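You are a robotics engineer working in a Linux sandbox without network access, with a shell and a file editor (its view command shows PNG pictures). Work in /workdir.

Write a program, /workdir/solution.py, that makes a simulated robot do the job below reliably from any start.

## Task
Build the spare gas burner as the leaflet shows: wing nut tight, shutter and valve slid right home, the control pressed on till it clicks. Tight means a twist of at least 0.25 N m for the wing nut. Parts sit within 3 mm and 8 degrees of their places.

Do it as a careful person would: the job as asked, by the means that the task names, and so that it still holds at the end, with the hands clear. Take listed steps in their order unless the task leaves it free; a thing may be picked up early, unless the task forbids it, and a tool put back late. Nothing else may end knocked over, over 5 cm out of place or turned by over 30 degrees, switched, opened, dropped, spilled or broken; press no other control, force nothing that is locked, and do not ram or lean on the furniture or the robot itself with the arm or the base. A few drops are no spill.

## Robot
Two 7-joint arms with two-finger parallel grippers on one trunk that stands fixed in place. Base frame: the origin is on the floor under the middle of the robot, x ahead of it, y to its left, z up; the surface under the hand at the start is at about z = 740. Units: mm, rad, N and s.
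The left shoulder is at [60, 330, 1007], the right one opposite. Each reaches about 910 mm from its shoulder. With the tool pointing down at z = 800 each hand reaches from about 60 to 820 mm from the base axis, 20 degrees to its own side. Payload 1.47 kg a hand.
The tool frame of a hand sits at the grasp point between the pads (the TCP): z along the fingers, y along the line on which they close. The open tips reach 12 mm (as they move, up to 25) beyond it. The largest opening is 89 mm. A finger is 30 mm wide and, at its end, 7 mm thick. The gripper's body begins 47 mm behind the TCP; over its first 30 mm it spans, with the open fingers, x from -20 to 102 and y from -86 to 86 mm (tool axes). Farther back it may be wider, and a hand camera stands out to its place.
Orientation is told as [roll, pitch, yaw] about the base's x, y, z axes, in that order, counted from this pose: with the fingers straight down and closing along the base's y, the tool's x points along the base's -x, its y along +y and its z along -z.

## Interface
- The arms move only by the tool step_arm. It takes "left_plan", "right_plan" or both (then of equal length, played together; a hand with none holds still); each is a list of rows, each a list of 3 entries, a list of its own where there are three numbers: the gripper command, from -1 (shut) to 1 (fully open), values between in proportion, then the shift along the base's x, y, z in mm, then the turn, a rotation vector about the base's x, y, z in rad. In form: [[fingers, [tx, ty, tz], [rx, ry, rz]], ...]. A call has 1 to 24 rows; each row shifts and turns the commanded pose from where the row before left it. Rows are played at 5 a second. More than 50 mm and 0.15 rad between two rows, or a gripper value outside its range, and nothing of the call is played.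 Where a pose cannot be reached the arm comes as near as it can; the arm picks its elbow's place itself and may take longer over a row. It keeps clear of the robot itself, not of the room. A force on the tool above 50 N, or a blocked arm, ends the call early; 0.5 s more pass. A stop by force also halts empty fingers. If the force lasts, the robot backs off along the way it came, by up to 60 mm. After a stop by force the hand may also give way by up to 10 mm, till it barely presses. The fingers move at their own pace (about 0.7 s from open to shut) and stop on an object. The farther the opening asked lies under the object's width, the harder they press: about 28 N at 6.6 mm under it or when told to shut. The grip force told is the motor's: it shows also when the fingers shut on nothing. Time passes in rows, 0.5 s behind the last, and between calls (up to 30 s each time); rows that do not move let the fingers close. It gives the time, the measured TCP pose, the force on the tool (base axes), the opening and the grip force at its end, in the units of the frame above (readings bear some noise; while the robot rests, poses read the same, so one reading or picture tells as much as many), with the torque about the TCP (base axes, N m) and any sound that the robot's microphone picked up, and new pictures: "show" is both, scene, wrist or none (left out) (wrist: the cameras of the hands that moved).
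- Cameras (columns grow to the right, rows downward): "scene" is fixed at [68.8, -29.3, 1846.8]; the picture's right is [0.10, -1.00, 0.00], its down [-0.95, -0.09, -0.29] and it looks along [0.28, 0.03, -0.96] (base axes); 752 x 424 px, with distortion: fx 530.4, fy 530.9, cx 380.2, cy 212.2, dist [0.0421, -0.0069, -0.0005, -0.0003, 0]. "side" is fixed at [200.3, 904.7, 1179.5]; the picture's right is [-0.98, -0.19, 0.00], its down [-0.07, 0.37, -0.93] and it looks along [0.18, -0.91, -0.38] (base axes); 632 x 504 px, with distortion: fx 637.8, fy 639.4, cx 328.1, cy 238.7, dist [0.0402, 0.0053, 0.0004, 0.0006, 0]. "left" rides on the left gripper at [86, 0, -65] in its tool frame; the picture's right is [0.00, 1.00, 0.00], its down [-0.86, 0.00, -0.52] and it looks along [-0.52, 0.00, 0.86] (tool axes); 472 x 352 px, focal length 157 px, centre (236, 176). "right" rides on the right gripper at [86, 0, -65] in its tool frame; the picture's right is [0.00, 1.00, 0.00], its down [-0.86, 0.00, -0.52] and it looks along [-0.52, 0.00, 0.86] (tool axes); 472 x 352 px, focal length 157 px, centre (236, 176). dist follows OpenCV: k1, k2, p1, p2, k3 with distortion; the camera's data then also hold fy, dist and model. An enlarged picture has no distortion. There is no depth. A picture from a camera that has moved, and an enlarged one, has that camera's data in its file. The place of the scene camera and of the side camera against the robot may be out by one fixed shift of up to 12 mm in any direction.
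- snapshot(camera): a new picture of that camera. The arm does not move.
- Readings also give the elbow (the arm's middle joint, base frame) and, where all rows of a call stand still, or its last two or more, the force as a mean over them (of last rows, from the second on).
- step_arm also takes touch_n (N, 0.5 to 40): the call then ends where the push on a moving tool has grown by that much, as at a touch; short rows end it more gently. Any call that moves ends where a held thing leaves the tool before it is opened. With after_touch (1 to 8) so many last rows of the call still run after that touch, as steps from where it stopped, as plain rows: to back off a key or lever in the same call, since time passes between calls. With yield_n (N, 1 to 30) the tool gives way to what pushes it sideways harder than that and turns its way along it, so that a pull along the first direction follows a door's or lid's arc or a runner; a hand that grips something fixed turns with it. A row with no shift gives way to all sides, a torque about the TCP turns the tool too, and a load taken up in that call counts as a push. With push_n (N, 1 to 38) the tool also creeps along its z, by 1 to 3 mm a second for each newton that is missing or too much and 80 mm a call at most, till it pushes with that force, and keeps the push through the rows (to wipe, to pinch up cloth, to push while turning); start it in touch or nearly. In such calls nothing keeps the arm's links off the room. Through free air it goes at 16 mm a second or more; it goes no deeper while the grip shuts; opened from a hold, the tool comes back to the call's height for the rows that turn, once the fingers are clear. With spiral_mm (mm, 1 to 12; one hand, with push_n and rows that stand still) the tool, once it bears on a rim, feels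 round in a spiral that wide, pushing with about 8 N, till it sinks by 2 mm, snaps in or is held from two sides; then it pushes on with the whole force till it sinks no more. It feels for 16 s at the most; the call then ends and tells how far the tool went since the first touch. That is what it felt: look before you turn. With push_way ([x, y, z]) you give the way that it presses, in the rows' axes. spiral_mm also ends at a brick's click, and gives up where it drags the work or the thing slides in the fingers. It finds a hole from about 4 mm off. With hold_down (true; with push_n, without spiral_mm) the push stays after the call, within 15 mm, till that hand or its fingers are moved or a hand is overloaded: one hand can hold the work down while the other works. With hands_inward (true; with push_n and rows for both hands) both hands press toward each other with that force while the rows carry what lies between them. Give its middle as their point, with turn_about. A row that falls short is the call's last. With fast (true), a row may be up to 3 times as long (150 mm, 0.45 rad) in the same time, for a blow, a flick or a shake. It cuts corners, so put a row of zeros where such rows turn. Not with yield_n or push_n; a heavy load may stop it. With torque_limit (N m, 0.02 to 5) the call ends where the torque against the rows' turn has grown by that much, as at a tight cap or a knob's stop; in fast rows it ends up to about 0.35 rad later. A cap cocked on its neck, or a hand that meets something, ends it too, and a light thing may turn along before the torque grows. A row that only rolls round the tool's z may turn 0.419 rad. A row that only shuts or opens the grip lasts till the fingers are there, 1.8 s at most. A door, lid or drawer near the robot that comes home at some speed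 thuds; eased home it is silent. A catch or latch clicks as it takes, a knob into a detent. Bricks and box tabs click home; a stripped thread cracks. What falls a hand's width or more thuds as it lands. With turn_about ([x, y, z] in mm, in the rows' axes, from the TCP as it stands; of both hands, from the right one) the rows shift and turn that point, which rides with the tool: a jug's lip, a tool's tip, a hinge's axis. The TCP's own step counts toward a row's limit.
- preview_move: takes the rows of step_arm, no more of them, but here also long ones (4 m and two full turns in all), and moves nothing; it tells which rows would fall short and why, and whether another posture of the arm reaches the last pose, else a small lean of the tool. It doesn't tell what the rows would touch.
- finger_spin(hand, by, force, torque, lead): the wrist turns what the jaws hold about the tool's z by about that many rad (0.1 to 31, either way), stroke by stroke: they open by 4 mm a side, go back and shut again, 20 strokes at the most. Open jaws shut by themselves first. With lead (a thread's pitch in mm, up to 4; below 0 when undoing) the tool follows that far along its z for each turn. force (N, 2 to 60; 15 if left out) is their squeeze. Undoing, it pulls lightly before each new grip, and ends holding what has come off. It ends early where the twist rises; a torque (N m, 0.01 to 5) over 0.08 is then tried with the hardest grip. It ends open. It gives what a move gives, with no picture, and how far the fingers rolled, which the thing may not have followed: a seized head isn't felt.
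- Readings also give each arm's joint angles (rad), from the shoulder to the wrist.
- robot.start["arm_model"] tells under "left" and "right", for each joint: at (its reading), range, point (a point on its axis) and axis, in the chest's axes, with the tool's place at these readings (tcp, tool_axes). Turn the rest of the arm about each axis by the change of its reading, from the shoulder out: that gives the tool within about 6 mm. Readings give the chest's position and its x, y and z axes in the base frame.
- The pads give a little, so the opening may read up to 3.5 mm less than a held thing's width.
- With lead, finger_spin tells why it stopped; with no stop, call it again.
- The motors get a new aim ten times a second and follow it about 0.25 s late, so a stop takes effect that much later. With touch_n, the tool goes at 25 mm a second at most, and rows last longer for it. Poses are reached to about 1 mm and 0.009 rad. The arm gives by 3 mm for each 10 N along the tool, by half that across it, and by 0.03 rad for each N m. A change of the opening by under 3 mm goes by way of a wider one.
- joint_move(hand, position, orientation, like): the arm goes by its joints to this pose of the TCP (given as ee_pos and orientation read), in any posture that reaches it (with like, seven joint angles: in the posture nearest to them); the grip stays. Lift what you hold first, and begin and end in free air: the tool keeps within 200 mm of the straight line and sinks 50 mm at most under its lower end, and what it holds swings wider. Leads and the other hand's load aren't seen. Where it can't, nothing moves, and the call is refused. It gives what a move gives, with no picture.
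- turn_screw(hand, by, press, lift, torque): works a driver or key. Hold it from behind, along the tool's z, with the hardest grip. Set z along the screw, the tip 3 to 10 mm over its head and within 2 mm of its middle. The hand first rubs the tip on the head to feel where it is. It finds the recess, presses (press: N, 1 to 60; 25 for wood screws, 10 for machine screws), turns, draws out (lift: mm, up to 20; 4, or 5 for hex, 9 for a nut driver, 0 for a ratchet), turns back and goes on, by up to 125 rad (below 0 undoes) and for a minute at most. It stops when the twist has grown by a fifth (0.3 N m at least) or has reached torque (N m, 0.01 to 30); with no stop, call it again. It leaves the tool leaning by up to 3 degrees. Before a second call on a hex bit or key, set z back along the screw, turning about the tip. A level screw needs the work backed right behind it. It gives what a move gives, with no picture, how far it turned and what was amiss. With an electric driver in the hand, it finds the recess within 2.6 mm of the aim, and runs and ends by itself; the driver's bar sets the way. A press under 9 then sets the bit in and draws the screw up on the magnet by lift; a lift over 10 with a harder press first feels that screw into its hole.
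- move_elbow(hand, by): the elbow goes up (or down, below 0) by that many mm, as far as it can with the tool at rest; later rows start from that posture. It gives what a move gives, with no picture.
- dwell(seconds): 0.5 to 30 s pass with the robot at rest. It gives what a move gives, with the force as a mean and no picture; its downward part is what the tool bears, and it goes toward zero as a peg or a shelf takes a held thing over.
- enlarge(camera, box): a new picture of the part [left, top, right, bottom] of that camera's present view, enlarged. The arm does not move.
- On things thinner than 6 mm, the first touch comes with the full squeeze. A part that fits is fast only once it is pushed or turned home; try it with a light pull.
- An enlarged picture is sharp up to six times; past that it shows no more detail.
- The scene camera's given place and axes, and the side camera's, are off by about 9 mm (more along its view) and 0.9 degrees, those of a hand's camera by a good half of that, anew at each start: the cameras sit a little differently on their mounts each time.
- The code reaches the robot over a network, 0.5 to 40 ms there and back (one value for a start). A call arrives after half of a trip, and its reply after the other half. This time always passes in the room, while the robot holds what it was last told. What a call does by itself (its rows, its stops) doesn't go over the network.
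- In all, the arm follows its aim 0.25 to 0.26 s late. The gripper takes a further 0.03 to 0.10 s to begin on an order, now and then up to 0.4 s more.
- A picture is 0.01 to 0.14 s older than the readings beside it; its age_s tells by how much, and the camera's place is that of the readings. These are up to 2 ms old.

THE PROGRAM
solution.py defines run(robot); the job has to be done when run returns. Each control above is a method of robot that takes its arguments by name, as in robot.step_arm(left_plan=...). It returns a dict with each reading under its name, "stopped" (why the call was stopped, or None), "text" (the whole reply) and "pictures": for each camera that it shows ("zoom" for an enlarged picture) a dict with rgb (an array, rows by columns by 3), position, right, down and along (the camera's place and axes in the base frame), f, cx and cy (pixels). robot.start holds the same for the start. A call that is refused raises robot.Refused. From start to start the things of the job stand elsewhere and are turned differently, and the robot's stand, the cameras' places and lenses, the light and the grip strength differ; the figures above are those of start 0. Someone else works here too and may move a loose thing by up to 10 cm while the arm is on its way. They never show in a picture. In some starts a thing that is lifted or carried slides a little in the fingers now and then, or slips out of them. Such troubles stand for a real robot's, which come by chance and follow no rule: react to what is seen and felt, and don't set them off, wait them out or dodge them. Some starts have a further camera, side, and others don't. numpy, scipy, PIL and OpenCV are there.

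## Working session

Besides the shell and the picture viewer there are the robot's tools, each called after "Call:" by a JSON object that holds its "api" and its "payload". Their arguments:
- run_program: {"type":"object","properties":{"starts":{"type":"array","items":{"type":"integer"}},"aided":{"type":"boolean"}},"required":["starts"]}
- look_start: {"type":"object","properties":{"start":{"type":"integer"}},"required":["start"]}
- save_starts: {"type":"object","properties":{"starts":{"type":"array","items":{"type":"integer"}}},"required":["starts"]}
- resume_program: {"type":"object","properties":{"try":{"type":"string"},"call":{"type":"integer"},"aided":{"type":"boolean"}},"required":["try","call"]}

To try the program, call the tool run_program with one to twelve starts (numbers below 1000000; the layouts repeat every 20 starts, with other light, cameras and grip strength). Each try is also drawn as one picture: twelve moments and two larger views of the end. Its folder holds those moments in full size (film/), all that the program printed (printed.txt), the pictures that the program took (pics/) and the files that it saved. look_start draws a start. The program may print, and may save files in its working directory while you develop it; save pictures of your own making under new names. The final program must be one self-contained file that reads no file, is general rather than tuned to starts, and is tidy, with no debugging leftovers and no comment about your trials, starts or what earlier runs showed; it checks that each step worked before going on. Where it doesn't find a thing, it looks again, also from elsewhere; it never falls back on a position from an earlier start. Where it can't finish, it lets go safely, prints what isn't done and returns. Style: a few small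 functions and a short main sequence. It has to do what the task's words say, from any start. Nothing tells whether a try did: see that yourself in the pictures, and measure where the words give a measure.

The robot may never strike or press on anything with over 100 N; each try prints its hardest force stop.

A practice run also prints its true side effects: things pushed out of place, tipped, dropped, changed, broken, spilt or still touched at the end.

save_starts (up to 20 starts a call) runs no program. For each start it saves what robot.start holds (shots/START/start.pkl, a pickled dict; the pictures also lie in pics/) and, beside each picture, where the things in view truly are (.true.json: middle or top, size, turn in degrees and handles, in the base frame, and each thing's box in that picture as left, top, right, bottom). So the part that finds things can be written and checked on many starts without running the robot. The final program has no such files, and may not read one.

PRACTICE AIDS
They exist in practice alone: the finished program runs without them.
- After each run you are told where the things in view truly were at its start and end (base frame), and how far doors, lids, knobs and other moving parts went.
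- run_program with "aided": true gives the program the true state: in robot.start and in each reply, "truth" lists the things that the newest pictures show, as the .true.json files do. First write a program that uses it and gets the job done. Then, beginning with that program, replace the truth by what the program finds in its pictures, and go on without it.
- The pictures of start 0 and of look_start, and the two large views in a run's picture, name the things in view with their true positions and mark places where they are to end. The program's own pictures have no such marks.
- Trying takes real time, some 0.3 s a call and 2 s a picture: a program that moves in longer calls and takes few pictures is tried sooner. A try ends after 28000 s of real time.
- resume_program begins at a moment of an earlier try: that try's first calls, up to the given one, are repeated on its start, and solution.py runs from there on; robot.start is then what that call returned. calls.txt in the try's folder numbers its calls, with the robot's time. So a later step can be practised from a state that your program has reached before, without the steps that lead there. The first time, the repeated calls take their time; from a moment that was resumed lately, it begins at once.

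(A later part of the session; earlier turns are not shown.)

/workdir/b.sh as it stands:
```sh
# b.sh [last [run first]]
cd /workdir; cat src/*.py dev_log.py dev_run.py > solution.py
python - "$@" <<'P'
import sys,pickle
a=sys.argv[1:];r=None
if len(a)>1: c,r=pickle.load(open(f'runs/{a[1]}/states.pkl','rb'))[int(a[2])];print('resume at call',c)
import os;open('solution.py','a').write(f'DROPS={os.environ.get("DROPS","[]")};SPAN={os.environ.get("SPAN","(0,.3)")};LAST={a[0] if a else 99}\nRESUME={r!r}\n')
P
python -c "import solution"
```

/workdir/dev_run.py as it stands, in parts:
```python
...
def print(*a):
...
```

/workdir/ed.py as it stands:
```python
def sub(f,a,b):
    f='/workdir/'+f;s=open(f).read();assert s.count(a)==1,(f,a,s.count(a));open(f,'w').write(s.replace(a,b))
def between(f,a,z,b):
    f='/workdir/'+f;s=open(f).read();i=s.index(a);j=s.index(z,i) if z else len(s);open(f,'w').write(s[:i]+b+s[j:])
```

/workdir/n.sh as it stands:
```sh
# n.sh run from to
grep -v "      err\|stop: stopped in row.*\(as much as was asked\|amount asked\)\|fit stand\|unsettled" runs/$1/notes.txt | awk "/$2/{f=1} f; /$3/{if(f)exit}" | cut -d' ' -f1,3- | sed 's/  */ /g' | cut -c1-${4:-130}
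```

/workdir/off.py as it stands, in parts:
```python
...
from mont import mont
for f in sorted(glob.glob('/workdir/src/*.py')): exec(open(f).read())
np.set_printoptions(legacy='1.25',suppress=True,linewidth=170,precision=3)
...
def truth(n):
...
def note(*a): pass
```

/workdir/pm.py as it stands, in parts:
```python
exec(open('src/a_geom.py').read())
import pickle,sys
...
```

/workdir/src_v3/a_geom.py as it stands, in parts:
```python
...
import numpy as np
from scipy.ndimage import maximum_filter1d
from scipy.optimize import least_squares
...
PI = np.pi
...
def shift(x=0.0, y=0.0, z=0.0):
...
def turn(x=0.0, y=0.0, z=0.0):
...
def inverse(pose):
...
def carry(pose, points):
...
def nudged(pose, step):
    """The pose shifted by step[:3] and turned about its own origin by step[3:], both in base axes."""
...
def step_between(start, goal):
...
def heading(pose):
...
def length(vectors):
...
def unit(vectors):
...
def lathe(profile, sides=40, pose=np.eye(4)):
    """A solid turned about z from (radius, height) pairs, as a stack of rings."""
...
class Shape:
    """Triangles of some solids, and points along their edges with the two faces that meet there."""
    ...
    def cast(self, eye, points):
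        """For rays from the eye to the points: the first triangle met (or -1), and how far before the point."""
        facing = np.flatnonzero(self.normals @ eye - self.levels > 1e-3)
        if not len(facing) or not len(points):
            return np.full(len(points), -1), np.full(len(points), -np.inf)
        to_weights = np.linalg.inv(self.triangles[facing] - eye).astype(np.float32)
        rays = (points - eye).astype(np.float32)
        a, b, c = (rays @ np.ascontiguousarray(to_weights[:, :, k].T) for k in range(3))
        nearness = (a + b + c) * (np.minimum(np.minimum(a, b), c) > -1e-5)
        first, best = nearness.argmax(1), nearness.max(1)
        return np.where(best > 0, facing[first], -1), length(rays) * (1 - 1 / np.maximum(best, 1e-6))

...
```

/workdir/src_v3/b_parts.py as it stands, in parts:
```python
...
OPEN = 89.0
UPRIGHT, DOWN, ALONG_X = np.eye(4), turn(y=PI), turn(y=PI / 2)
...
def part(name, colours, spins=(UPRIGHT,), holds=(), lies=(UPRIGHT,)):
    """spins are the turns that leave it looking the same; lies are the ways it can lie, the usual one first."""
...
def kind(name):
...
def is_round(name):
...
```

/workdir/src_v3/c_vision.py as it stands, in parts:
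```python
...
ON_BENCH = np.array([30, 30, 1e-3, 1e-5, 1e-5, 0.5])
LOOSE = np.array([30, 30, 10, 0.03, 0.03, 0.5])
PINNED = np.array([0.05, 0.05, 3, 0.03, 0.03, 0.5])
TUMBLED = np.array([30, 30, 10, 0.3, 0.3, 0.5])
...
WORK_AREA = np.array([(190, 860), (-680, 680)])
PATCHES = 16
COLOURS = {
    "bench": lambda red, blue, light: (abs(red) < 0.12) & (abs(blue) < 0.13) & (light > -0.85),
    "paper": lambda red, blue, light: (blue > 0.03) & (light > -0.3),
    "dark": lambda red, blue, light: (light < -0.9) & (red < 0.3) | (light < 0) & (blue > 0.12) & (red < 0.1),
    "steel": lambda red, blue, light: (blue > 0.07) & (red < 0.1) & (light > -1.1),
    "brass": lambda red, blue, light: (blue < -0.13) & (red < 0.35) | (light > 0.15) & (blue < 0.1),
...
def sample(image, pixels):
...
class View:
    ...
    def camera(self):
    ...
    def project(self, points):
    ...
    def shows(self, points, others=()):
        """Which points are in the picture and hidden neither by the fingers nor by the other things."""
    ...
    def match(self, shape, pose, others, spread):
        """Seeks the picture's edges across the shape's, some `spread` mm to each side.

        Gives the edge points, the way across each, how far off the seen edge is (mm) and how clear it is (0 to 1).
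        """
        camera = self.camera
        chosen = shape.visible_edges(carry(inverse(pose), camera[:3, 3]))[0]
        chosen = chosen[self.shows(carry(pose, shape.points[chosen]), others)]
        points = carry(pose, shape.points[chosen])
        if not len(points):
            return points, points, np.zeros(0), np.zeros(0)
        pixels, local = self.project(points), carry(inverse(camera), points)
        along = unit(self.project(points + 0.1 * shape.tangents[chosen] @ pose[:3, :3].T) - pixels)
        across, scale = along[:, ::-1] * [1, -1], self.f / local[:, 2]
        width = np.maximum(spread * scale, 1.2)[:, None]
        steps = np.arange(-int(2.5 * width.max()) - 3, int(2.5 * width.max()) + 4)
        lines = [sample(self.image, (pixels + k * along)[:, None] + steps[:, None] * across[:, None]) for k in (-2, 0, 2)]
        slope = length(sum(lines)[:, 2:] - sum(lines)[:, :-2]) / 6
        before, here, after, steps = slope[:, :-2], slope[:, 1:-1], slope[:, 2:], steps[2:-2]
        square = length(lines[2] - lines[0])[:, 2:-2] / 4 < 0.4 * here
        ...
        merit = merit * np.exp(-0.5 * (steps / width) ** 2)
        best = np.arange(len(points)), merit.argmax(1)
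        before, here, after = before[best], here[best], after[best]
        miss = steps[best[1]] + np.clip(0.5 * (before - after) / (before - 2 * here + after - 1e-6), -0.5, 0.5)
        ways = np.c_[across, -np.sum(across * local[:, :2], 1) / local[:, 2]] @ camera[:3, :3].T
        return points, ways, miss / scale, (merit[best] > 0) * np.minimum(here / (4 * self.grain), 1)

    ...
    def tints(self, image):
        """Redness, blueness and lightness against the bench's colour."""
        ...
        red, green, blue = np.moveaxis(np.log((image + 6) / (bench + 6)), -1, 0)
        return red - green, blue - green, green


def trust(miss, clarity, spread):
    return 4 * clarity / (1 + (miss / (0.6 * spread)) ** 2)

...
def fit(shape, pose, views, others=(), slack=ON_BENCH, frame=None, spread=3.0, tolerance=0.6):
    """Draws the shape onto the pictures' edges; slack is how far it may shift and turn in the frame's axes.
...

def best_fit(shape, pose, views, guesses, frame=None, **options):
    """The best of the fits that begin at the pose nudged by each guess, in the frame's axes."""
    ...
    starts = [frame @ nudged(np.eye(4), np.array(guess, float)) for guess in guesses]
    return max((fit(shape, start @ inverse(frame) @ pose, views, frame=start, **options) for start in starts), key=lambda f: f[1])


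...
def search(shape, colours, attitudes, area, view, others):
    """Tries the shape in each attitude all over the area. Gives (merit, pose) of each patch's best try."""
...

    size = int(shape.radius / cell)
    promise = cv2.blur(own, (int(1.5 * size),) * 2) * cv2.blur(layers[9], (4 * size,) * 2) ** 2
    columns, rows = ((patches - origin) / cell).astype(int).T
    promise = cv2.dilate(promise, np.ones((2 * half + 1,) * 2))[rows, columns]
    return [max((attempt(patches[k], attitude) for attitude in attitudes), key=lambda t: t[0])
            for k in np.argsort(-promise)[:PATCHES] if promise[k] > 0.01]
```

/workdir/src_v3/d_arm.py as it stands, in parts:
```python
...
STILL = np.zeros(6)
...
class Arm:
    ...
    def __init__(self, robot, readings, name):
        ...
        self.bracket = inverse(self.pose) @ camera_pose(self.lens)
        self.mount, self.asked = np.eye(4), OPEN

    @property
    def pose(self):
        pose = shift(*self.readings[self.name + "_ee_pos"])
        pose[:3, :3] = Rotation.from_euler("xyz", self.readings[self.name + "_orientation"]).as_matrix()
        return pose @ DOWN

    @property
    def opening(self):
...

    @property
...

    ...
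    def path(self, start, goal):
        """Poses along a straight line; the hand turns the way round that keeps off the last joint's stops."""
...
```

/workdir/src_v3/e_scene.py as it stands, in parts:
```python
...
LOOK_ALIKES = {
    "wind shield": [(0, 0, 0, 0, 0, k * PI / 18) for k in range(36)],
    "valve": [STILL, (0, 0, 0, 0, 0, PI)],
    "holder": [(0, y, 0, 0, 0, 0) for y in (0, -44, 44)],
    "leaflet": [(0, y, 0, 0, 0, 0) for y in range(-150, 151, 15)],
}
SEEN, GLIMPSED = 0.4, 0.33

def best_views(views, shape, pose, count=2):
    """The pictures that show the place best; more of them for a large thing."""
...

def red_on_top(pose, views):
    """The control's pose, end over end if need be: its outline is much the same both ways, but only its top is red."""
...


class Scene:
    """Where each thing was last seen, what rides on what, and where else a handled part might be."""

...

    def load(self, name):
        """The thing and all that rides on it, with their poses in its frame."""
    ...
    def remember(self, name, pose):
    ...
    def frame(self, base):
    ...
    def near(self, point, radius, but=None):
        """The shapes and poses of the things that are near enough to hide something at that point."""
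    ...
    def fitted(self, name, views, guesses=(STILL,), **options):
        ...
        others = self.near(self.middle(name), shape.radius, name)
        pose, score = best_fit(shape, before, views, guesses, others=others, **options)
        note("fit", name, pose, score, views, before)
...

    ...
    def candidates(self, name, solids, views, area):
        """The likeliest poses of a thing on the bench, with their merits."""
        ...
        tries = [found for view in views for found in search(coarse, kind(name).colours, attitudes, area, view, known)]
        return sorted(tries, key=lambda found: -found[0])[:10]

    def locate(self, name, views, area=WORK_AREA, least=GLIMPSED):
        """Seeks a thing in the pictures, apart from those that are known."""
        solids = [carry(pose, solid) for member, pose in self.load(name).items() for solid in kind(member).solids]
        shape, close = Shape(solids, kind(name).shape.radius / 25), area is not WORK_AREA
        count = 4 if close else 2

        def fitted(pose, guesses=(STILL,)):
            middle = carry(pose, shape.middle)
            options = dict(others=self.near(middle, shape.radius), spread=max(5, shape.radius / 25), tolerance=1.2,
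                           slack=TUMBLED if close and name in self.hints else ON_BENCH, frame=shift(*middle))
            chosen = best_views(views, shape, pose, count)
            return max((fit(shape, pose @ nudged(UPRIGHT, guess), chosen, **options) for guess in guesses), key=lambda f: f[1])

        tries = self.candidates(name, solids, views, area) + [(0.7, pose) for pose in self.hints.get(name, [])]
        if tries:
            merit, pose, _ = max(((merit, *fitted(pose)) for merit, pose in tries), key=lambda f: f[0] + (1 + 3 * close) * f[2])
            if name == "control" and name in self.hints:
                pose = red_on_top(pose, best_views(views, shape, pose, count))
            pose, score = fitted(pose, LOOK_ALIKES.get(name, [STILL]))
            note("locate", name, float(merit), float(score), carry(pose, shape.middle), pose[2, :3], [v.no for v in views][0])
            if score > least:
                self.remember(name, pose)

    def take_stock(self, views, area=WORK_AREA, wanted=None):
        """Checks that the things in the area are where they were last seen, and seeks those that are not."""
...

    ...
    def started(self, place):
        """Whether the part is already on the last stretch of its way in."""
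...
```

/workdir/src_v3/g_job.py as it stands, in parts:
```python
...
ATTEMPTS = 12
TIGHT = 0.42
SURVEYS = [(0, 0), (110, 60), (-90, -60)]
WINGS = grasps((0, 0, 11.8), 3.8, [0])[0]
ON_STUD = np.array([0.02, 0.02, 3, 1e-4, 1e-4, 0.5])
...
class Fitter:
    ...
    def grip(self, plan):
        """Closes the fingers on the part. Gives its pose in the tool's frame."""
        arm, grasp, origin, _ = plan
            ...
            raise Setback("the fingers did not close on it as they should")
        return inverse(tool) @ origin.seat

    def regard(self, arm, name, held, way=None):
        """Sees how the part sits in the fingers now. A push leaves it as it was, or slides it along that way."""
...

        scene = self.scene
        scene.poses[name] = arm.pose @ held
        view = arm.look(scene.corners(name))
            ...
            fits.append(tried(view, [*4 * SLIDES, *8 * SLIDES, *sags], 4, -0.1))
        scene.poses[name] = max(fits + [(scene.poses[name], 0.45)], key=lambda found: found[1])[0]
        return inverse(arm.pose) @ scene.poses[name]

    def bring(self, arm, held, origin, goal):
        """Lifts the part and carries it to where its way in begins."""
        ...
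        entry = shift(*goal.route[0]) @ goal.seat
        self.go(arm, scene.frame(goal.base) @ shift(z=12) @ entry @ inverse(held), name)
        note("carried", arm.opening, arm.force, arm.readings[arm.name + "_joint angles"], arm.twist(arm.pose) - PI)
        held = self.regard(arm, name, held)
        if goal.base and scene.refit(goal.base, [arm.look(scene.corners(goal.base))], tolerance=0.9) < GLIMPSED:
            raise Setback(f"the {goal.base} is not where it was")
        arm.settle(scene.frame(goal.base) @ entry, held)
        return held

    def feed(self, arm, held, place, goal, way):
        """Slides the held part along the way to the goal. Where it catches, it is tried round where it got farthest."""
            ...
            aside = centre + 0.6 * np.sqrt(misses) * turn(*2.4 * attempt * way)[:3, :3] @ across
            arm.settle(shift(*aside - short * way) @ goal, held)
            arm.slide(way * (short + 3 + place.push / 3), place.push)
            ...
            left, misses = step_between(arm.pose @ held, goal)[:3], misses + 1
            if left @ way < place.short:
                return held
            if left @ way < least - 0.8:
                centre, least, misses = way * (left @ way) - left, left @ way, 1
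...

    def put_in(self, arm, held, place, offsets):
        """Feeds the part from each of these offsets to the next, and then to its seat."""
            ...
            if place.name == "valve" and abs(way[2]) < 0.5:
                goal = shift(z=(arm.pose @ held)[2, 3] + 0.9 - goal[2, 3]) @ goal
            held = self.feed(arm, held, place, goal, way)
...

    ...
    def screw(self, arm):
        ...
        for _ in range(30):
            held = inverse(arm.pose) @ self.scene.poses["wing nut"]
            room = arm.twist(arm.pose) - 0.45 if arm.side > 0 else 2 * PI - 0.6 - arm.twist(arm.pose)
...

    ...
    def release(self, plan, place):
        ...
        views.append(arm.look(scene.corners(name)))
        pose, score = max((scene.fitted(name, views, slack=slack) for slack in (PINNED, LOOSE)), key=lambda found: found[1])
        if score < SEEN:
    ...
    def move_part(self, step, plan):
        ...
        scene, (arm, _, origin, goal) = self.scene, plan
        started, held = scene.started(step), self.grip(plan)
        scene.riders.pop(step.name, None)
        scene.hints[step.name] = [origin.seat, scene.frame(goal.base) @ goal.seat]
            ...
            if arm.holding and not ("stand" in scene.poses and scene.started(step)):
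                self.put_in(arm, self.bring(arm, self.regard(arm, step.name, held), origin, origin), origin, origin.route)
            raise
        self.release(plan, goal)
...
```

View /tmp/m.png

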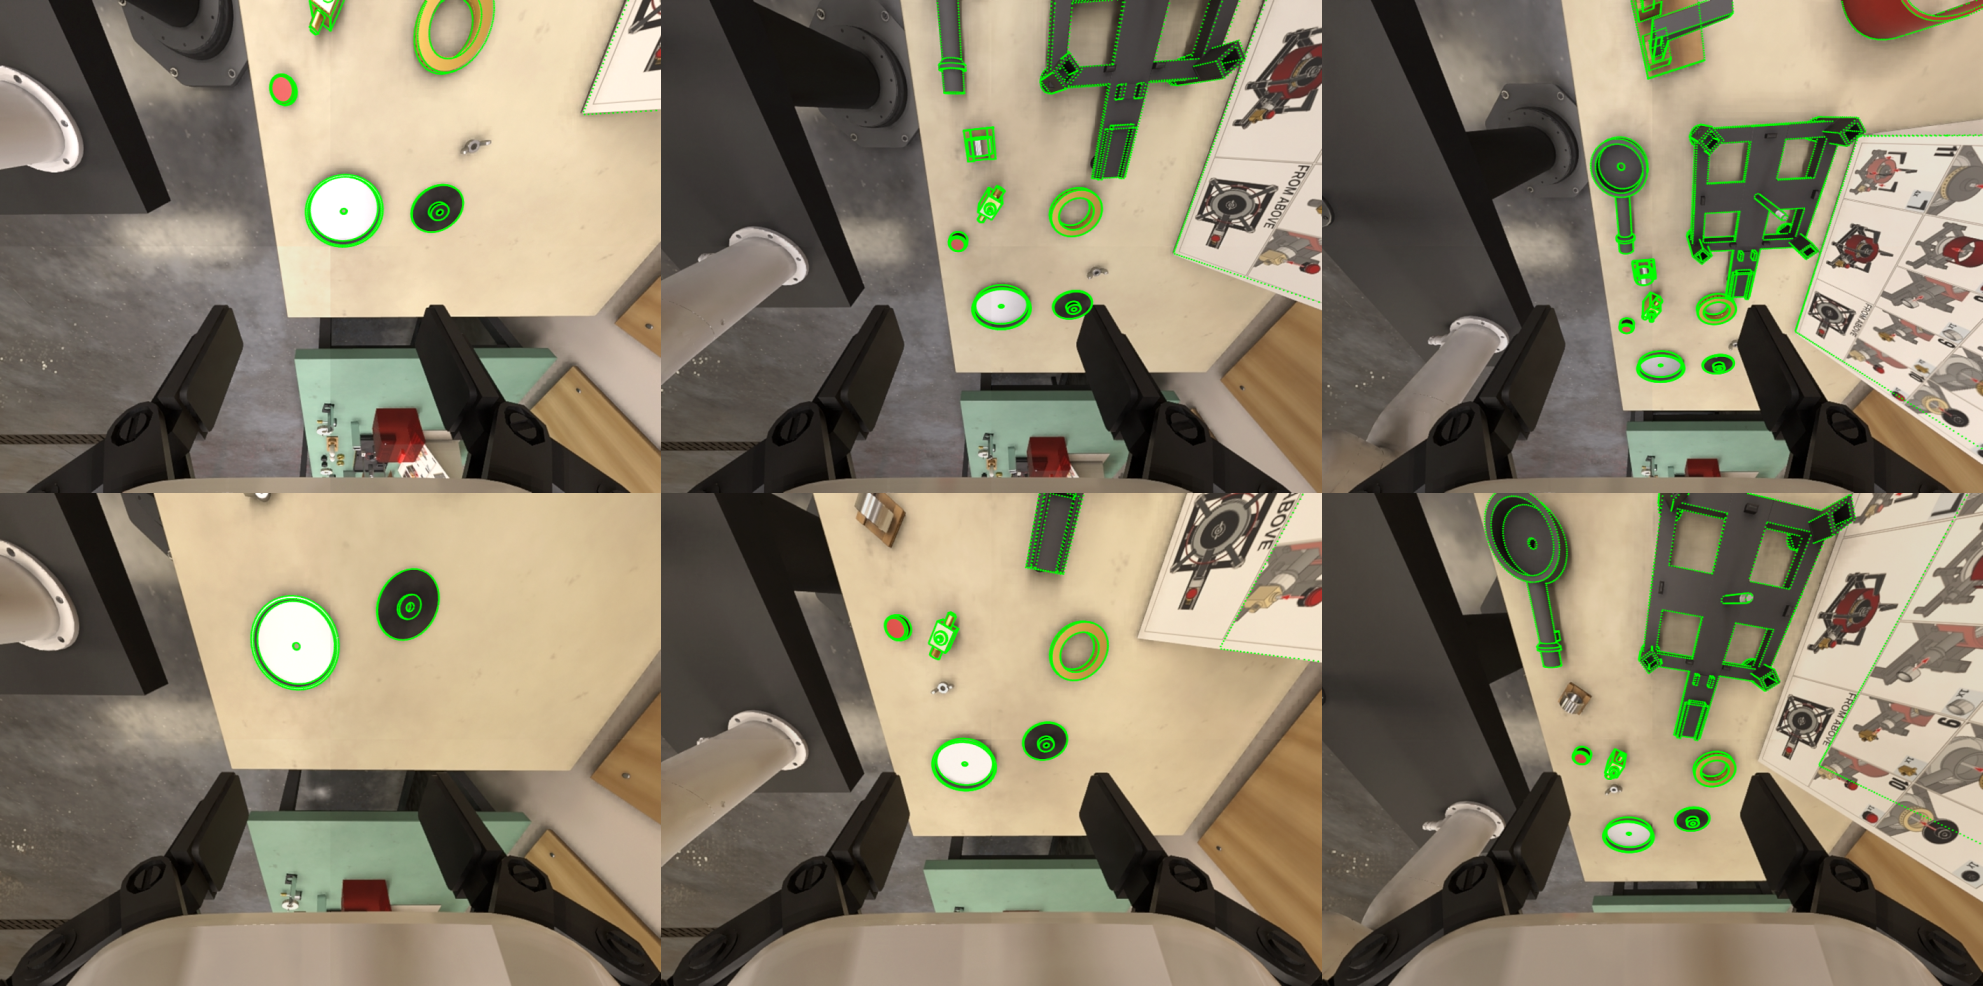

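```bash
cd /workdir && cat > /tmp/e.py <<'E'
import sys;sys.path.insert(0,'/workdir')
from ed import *
sub('src/c_vision.py','''    promise = cv2.blur(own, (int(1.5 * size),) * 2) * cv2.blur(layers[9], (4 * size,) * 2) ** 2
''','''    edges, colour = (cv2.blur(layer, (int(1.8 * size),) * 2) for layer in (layers[:8].max(0), own))
    promise = edges * (0.15 + colour) * (cv2.blur(layers[9] + np.float32(0.5) * ~shown, (4 * size,) * 2)) ** 2
''')
sub('src/c_vision.py','if promise[k] > 0.01]','if promise[k] > 0.002]')
sub('src/c_vision.py','PATCHES = 16','PATCHES = 20')
sub('src/c_vision.py','''        return red - green, blue - green, green
''','''        return red - green, blue - green, green

    def is_red(self, points):
        return COLOURS["red"](*self.tints(sample(self.image, self.project([points]))[0]))
''')
between('src/e_scene.py','def red_on_top','class Scene','''def red_on_top(pose, views, others):
    """The control's pose, end over end if need be: only its top is red."""
    shape, votes = kind("control").shape, 0
    faces = shape.triangles.mean(1)
    for view in views:
        facing = np.sum(shape.normals * unit(carry(inverse(pose), view.camera[:3, 3]) - faces), 1) > 0.4
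        agreed = view.is_red(carry(pose, faces)) == (faces[:, 2] > 12.4)
        votes += np.sum(agreed[facing & view.shows(carry(pose, faces), others)] - 0.5)
    return pose if votes >= 0 else pose @ shift(*2 * shape.middle) @ DOWN


def notch_in_place(pose, views, others):
    """The shield's pose, turned so that its notch lies where the pictures show a gap in its red wall."""
    wall, gaps = lathe([(74, z) for z in range(10, 40, 3)], 180).reshape(-1, 3), 0
    for view in views:
        square = np.abs(np.sum(unit(wall[:, :2]) * unit(carry(inverse(pose), view.camera[:3, 3]) - wall)[:, :2], 1))
        shown = (square > 0.15) & view.shows(carry(pose, wall), others)
        gaps += (shown * square * (0.5 - view.is_red(carry(pose, wall)))).reshape(-1, 180).mean(0)
    gaps = uniform_filter1d(gaps, 14, mode="wrap")
    return pose @ turn(z=gaps.argmax() * PI / 90) if gaps.max() > gaps[0] + 0.03 else pose


COLOUR_CHECKS = {"control": red_on_top, "wind shield": notch_in_place}


def checked_fit(name, shape, pose, views, guesses, others, **options):
    """The best fit, corrected by colour where a part's edges look much the same in several poses."""
    pose, score = best_fit(shape, pose, views, guesses, others=others, **options)
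    better = COLOUR_CHECKS[name](pose, views, others) if name in COLOUR_CHECKS and score > SEEN else pose
    return (pose, score) if better is pose else fit(shape, better, views, others, **options)


''')
sub('src/a_geom.py','import maximum_filter1d','import maximum_filter1d, uniform_filter1d')
sub('src/e_scene.py','''    "wind shield": [(0, 0, 0, 0, 0, k * PI / 18) for k in range(36)],
''','')
sub('src/e_scene.py','''[(0, y, 0, 0, 0, 0) for y in range(-150, 151, 15)],''','''[distance * way for way in np.eye(6)[:2] for distance in range(-120, 121, 15)],''')
between('src/e_scene.py','    def locate(self','    def take_stock','''    def locate(self, name, views, area=WORK_AREA, least=GLIMPSED):
        """Seeks a thing in the pictures, apart from those that are known."""
        solids = [carry(pose, solid) for member, pose in self.load(name).items() for solid in kind(member).solids]
        shape, close = Shape(solids, kind(name).shape.radius / 25), area is not WORK_AREA

        def fitted(pose):
            middle = carry(pose, shape.middle)
            return checked_fit(name, shape, pose, best_views(views, shape, pose, 4 if close else 2), [STILL],
                               self.near(middle, shape.radius), spread=max(5, shape.radius / 25), tolerance=1.2,
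                               slack=TUMBLED if close and name in self.hints else ON_BENCH, frame=shift(*middle))

        tries = self.candidates(name, solids, views, area) + [(0.7, pose) for pose in self.hints.get(name, [])]
        if tries:
            merit, pose, score = max(((merit, *fitted(pose)) for merit, pose in tries), key=lambda f: f[0] + (1 + 3 * close) * f[2])
            for _ in range(2):
                pose, score = best(fitted(pose @ nudged(UPRIGHT, guess)) for guess in LOOK_ALIKES.get(name, [STILL]))
            note("locate", name, float(merit), float(score), carry(pose, shape.middle), pose[2, :3], [v.no for v in views][0])
            if score > least:
                self.remember(name, pose)

''')
sub('src/e_scene.py','pose, score = best_fit(shape, before, views, guesses, others=others, **options)','pose, score = checked_fit(name, shape, before, views, guesses, others, **options)')
sub('src/e_scene.py','key=lambda found: -found[0])[:10]','key=lambda found: -found[0])[:16]')
sub('src/c_vision.py','''def best_fit(''','''def best(fits):
    return max(fits, key=lambda found: found[1])


def best_fit(''')
sub('src/c_vision.py','max((fit(shape, start @ inverse(frame) @ pose, views, frame=start, **options) for start in starts), key=lambda f: f[1])','best(fit(shape, start @ inverse(frame) @ pose, views, frame=start, **options) for start in starts)')
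sub('src/c_vision.py','''        best = np.arange(len(points)), merit.argmax(1)
        before, here, after = before[best], here[best], after[best]
        miss = steps[best[1]] +''','''        peak = np.arange(len(points)), merit.argmax(1)
        before, here, after = before[peak], here[peak], after[peak]
        miss = steps[peak[1]] +''')
sub('src/c_vision.py','(merit[best] > 0)','(merit[peak] > 0)')
sub('src/a_geom.py','''        first, best = nearness.argmax(1), nearness.max(1)
        return np.where(best > 0, facing[first], -1), length(rays) * (1 - 1 / np.maximum(best, 1e-6))''','''        first, most = nearness.argmax(1), nearness.max(1)
        return np.where(most > 0, facing[first], -1), length(rays) * (1 - 1 / np.maximum(most, 1e-6))''')
sub('src/g_job.py','max((scene.fitted(name, views, slack=slack) for slack in (PINNED, LOOSE)), key=lambda found: found[1])','best(scene.fitted(name, views, slack=slack) for slack in (PINNED, LOOSE))')
sub('src/g_job.py','max(fits + [(scene.poses[name], 0.45)], key=lambda found: found[1])[0]','best(fits + [(scene.poses[name], 0.45)])[0]')
sub('src/f_plan.py','151.3','151.8')
E
python /tmp/e.py; cat > t_s.py <<'E'
# replay first survey
from off import *
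import off,re
from multiprocessing import Pool
NM={'shutter rest':'shutter on rest','holder':'full holder'}
def one(d):
    n=int(d.split('start')[1]);T=truth(n)
    poses,riders,hints,ids,area,wanted=pickle.loads(pickle.load(open(d+'/stock.pkl','rb'))[0])
    V,_=load(d,ids);sc=Scene();sc.poses=poses;out=[];C={};R={};t=time.process_time()
    cand=sc.candidates
    def c(name,*a): C[name]=cand(name,*a);return C[name]
    sc.candidates=c
    off.note=lambda *a:a[0]=='locate' and R.__setitem__(a[1],a[2:4])
    sc.take_stock([V[i] for i in ids])
    for name,(m,s) in R.items():
        if name=='leaflet': p=sc.poses[name];out.append('L %.2f %d,%d'%(s,*p[:2,3]));continue
        tp=T.get(NM.get(name,name))
        if tp is None: continue
        ok=[length(p[:2,3]-tp[:2,3])<12 for _,p in C[name]];mt=max([m for (m,_),o in zip(C[name],ok) if o],default=0);mf=max([m for m,p in C[name] if length(p[:2,3]-tp[:2,3])>kind(name).shape.radius+12],default=0)
        if name not in sc.poses: out.append(f'MISSING {name} {s:.2f} {mt:.2f} {mf:.2f}');continue
        p=sc.poses[name];e=length(p[:2,3]-tp[:2,3]);a=0 if is_round(name) else np.degrees(min(length(step_between(tp,p@k)[3:]) for k in kind(name).spins))
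        if e>4 or a>6: out.append(f'OFF {name} {e:.0f} {a:.0f}')
        if s<.45 or mt<mf+.1: out.append(f'{name[-5:]} s{s:.2f} {mt:.2f}/{mf:.2f}')
    return f'{n} {time.process_time()-t:.0f}s '+' | '.join(out)
ds=sorted([d for p in sys.argv[1:] for d in glob.glob(f'runs/{p}*') if os.path.exists(d+'/stock.pkl')],key=lambda d:int(d.split('start')[1])%20)
with Pool(2) as P:
    for r in P.imap(one,ds): print(r,flush=True)
E
timeout 570 python t_s.py 023 021_start11 021_start13
```

```text
200 57s L 0.75 656,-30
201 56s L 0.74 794,-114
202 56s L 0.83 636,75
203 57s L 0.76 751,10 | g nut s0.42 0.75/0.60
204 52s L 0.83 689,57 | g nut s0.44 0.78/0.60
205 53s L 0.76 660,-5
206 52s L 0.79 808,-23
207 53s L 0.69 702,17 | sting s0.75 0.84/0.75
208 55s L 0.76 705,8
209 54s L 0.77 648,-13 | valve s0.43 0.84/0.46 | g nut s0.43 0.76/0.57
210 54s L 0.75 648,10
130 54s L 0.75 647,12 | g nut s0.42 0.78/0.54
211 56s L 0.79 644,-33 | g nut s0.39 0.80/0.57
111 57s L 0.73 644,-32 | g nut s0.36 0.82/0.57
133 59s L 0.76 654,38
114 57s L 0.75 637,20
115 57s L 0.82 714,-96
136 56s L 0.79 684,62
137 58s L 0.76 725,38 | g nut s0.45 0.70/0.54
138 58s L 0.68 681,-12
```

```bash
cd /workdir && python - <<'E'
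from ed import *
sub('src/e_scene.py','if score > least:','if score + max(merit - LIKELY, 0) > least:')
sub('src/e_scene.py','[(0.7, pose) for pose in','[(LIKELY, pose) for pose in')
sub('src/e_scene.py','SEEN, GLIMPSED = 0.4, 0.33','SEEN, GLIMPSED, LIKELY = 0.4, 0.33, 0.7')
E
timeout 575 python t_s.py 021_start12 022 019_start10[1-4]
```

```text
120 58s L 0.77 656,-29
141 58s L 0.75 783,-116
101 55s L 0.81 783,-115 | g nut s0.45 0.73/0.56
123 55s L 0.70 750,12 | g nut s0.43 0.74/0.62
143 55s L 0.75 750,11
104 54s L 0.76 689,56
125 55s L 0.79 660,5 | g nut s0.44 0.80/0.60
145 55s L 0.81 660,-5
127 56s L 0.73 701,8 | older s0.65 0.75/0.67 | sting s0.76 0.82/0.75 | g nut s0.42 0.82/0.58
148 56s L 0.74 705,6 |  rest s0.56 0.74/0.65
149 57s L 0.76 649,-12
152 56s L 0.78 662,-1
156 59s L 0.78 684,62
157 60s L 0.76 725,38 | g nut s0.41 0.68/0.58
```

```bash
cd /workdir && cat > /tmp/a.py <<'E'
import glob,re,collections
import numpy as np
for d in sorted(glob.glob('/workdir/runs/02[123]_*')):
    L=[l for l in open(d+'/notes.txt') if '   err' not in l and 'stop:' not in l]
    out=[]
    for i,l in enumerate(L[:-3]):
        if ' after ' in l:
            F=[]
            for j,k in enumerate(L[i+1:i+4]):
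                m=re.search(r'fit ([a-z 1-4]+) \[\d+\] (\d\.\d\d).*\| (.*)\]',k)
                if not m or m[1] in('stand','holder'): break
                F.append((float(m[2])+[.15,0,-.1][j],m[1],np.linalg.norm([float(x) for x in m[3].split()][:2]),m[2]))
            if F and max(F)[2]>5 and max(F)[1]!='shutter': out.append('%s@%s %.0f(%s)'%(max(F)[1][-6:],l.split()[0],max(F)[2],max(F)[3]))
    if out: print(d[-3:],*out[:8])
E
python /tmp/a.py
```

```text
111 e ring@192 6(0.92) e ring@195 5(0.96)
130 port 4@729 5(0.83)
133 shield@381 12(0.85) shield@386 6(0.91) shield@393 5(0.58) shield@399 9(0.67) shield@402 9(0.76) shield@405 14(0.68) shield@413 14(0.57)
156 port 1@1137 15(0.86) port 1@1145 7(0.87)
205 shield@445 9(0.70) shield@448 5(0.41) shield@464 5(0.44) shield@470 10(0.65) shield@474 10(0.73) shield@483 9(0.63)
206 ontrol@520 6(0.90)
209 ontrol@485 8(0.92) ontrol@497 7(0.90)
```

```bash
cd /workdir && sh n.sh 021_start133 "plan wind shield" "plan shutter" 130 | awk 'NR<16 || /seated|SETB|TROU|locate|plan/'; python - <<'E'
from off import *
import re
for d in sorted(glob.glob('runs/02[13]_*')):
    N=[n for n in pickle.load(open(d+'/notes.pkl','rb')) if n[0]=='wind shield' and len(n[3])==1][:2]
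    V,_=load(d,[n[3][0] for n in N]);o=[]
    for _,pose,score,ids,old in N:
        o.append([int(np.degrees(heading(inverse(pose)@notch_in_place(pose@turn(z=a),[V[ids[0]]],[])))) for a in (0,.2,1,3)])
    print(d[-3:],*o,end=' | ')
E
```

```text
352 plan wind shield left 4 0.00 0.09 0.00 stand
360 fit wind shield [62] 0.84 [555.3 386.8 740.0] moved [-1.7 -1.1 -0.0 | 0.0 0.0 -0.5]
366 grip 4.90 [-0.7 -0.8 -0.5] [-0.436, 0.408, 0.201, 2.0, -0.115, 0.744, -0.372] -0.45
370 carried 4.90 [-0.4 0.8 -2.8] [0.108, 0.604, 0.607, 1.501, -0.361, 1.152, -0.789] -1.00
371 fit wind shield [63] 0.82 [502.1 3.6 834.1] moved [2.4 0.7 -1.0 | 0.4 -1.0 -0.2]
381 after [0.1 0.7 -23.4 | -0.4 0.1 -0.1] [0.6 -1.2 -2.3] True
382 fit wind shield [65] 0.85 [497.8 11.8 805.2] moved [-1.9 10.0 1.8 | 11.9 2.1 0.8]
386 after [-0.3 0.5 -22.1 | 0.2 -0.1 -0.1] [0.2 -0.4 -0.1] True
387 fit wind shield [66] 0.41 [496.2 6.4 800.1] moved [-3.8 4.3 -2.0 | 4.1 4.1 -1.3]
388 fit wind shield [67] 0.91 [497.2 11.9 807.2] moved [1.0 5.5 7.1 | 6.2 -0.5 -2.3]
393 after [-1.3 1.8 -23.8 | 0.0 0.5 -0.4] [-0.3 -2.6 0.5] True
394 fit wind shield [68] 0.58 [500.0 7.0 798.9] moved [-1.0 6.3 -4.9 | 4.9 1.7 -2.1]
395 fit wind shield [69] 0.70 [501.3 14.3 810.1] moved [1.3 7.2 11.2 | 9.2 -1.8 0.1]
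399 after [1.0 1.5 -32.8 | 0.2 -0.5 0.1] [-0.4 0.6 2.1] True
400 fit wind shield [70] 0.67 [498.3 15.0 811.1] moved [-0.5 14.0 -1.7 | 8.5 1.3 -5.7]
418 TROUBLE it slipped out of the fingers
418 SETBACK wind shield it slipped out of the fingers
437 locate wind shield 0.70 0.83 [498.9 2.0 809.7] [0.0 -0.0 1.0] 75
437 plan wind shield right 3 0.06 0.04 0.00 stand
469 seated wind shield [-0.2 -1.0 -0.1] 0.42
469 seated wind shield [-0.2 -1.0 -0.1] 0.42
469 plan shutter left 1 0.60 0.08 0.00 stand
111 [0, 1, 1, 0] [0, 1, 1, 1] | 114 [0, 0, 0, 0] [-1, -2, 0, -2] | 115 [0, 0, 1, 0] [0, 0, 0, 0] | 120 [0, 1, 1, 0] [0, 1, 1, 1] | 123 [0, 1, 1, 0] [0, 0, 1, -2] | 125 [0, 0, 1, 0] [0, 0, 0, 0] | 127 [0, 1, 1, -2] [0, 1, 0, 0] | 130 [-1, 1, 0, -2] [0, 0, 1, 0] | 133 [-25, -26, -26, -26] [-25, -26, -26, -26] | 136 [0, 1, 0, -2] [0, 0, 0, -2] | 137 [0, 1, 1, 1] [0, 1, 0, 0] | 138 [0, 1, 1, 1] [-1, -2, 0, -2] | 200 [0, 1, 0, 0] [0, 1, 1, 0] | 201 [0, 1, 1, 1] [0, 1, 0, 0] | 202 [0, 1, 1, -2] [0, 1, 0, 0] | 203 [0, 1, 1, 1] [0, 1, 0, 0] | 204 [0, 1, 1, 0] [0, 1, 1, 0] | 205 [75, 75, 77, 75] [74, 75, 75, 73] | 206 [0, 1, 1, 1] [0, 0, 0, 0] | 207 [0, 0, 1, 0] [0, 0, 1, 0] | 208 [0, 1, 0, 0] [0, 0, 1, 0] | 209 [0, 1, 1, 1] [0, 1, 1, 0] | 210 [0, 1, 1, -100] [0, -2, 0, 0] | 211 [0, 0, 0, 0] [0, 1, 1, 1] | 
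```

```bash
cd /workdir && cat > /tmp/e.py <<'E'
import sys,re;sys.path.insert(0,'/workdir')
from ed import *
sub('src/d_arm.py','self.mount, self.asked = np.eye(4), OPEN','self.mount, self.held, self.asked = np.eye(4), np.eye(4), OPEN')
sub('src/d_arm.py','''    @property
    def opening(self):''','''    @property
    def load(self):
        """The pose of what the fingers hold."""
        return self.pose @ self.held

    @property
    def opening(self):''')
f='src/g_job.py'
sub(f,'''        """Closes the fingers on the part. Gives its pose in the tool's frame."""''','''        """Closes the fingers on the part."""''')
sub(f,'        return inverse(tool) @ origin.seat\n','        arm.held = inverse(tool) @ origin.seat\n')
sub(f,'        return inverse(arm.pose) @ scene.poses[name]\n','        arm.held = inverse(arm.pose) @ scene.poses[name]\n')
sub(f,'''entry, held)
        return held
''','''entry, arm.held)
''')
sub(f,'entry @ inverse(held)','entry @ inverse(arm.held)')
sub(f,'@ goal, held)','@ goal, arm.held)')
sub(f,'''            if left @ way < place.short:
                return held
''','''            if arm.load[:3, 2] @ goal[:3, 2] < np.cos(0.15):
                break
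            if left @ way < place.short:
                return
''')
sub(f,'''way)
        return held
''','''way)
''')
sub(f,'            held = inverse(arm.pose) @ self.scene.poses["wing nut"]','            arm.held = inverse(arm.pose) @ self.scene.poses["wing nut"]')
sub(f,'        started, held = scene.started(step), self.grip(plan)\n','        started = scene.started(step)\n        self.grip(plan)\n')
sub(f,'''                self.put_in(arm, self.bring(arm, self.regard(arm, step.name, held), origin, origin), origin, origin.route)
''','''                self.regard(arm, step.name)
                self.bring(arm, origin, origin)
                self.put_in(arm, origin, origin.route)
''')
s=open(f).read()
s=s.replace('(arm.pose @ held)','arm.load').replace('arm.pose @ held','arm.load').replace('arm, held, ','arm, ').replace('held = self.','self.').replace('name, held','name')
open(f,'w').write(s)
E
python /tmp/e.py; grep -n "held" src/g_job.py; sed -n '/def bring/,/def take_wings/p' src/g_job.py; sh b.sh
```

```text
152:        arm.held = inverse(tool) @ origin.seat
173:        arm.held = inverse(arm.pose) @ scene.poses[name]
181:        self.go(arm, scene.frame(goal.base) @ shift(z=12) @ entry @ inverse(arm.held), name)
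186:        arm.settle(scene.frame(goal.base) @ entry, arm.held)
189:        """Slides the held part along the way to the goal. Where it catches, it is tried round where it got farthest."""
195:            arm.settle(shift(*aside - short * way) @ goal, arm.held)
236:            arm.held = inverse(arm.pose) @ self.scene.poses["wing nut"]
    def bring(self, arm, origin, goal):
        """Lifts the part and carries it to where its way in begins."""
        scene, name = self.scene, goal.name
        arm.move(shift(z=origin.route[0][2] + 6) @ arm.pose, touch_n=15)
        scene.poses[name] = arm.load
        entry = shift(*goal.route[0]) @ goal.seat
        self.go(arm, scene.frame(goal.base) @ shift(z=12) @ entry @ inverse(arm.held), name)
        note("carried", arm.opening, arm.force, arm.readings[arm.name + "_joint angles"], arm.twist(arm.pose) - PI)
        self.regard(arm, name)
        if goal.base and scene.refit(goal.base, [arm.look(scene.corners(goal.base))], tolerance=0.9) < GLIMPSED:
            raise Setback(f"the {goal.base} is not where it was")
        arm.settle(scene.frame(goal.base) @ entry, arm.held)

    def feed(self, arm, place, goal, way):
        """Slides the held part along the way to the goal. Where it catches, it is tried round where it got farthest."""
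        across, centre, least, misses = unit(np.cross(way, (1, 0.1, 0.1))), np.zeros(3), np.inf, 0
        left = step_between(arm.load, goal)[:3]
        for attempt in range(20):
            short = max(left @ way, 0) + 2 * (attempt > 0)
            aside = centre + 0.6 * np.sqrt(misses) * turn(*2.4 * attempt * way)[:3, :3] @ across
            arm.settle(shift(*aside - short * way) @ goal, arm.held)
            arm.slide(way * (short + 3 + place.push / 3), place.push)
            note("after", step_between(arm.load, goal), arm.force, bool(arm.readings["stopped"]))
            self.regard(arm, place.name, way)
            left, misses = step_between(arm.load, goal)[:3], misses + 1
            if arm.load[:3, 2] @ goal[:3, 2] < np.cos(0.15):
                break
            if left @ way < place.short:
                return
            if left @ way < least - 0.8:
                centre, least, misses = way * (left @ way) - left, left @ way, 1
        arm.slide(-way * max(length(place.route[-1]) - short, 3), 15)
        raise Setback("it does not go in")

    def put_in(self, arm, place, offsets):
        """Feeds the part from each of these offsets to the next, and then to its seat."""
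        poses = [self.scene.frame(place.base) @ shift(*offset) @ place.seat for offset in (*offsets, (0, 0, 0))]
        for start, goal in itertools.pairwise(poses):
            way = unit(goal[:3, 3] - start[:3, 3])
            if place.name == "valve" and abs(way[2]) < 0.5:
                goal = shift(z=arm.load[2, 3] + 0.9 - goal[2, 3]) @ goal
            self.feed(arm, place, goal, way)

    def take_wings(self, arm, height):
```

```bash
cd /workdir && python - <<'E'
from ed import *
f='src/g_job.py'
sub(f,'''            if arm.load[:3, 2] @ goal[:3, 2] < np.cos(0.15):
                break
            if left @ way < place.short:
                return
''','''            if left @ way < place.short:
                return
            if arm.load[:3, 2] @ goal[:3, 2] < np.cos(COCKED):
                break
''')
sub(f,'length(place.route[-1]) - short, 3)','length(place.route[-1]) - left @ way, 3)')
sub(f,'TIGHT = 0.42\n','TIGHT = 0.42\nCOCKED = 0.15\n')
E
sh b.sh
```

```text
(no output)
```

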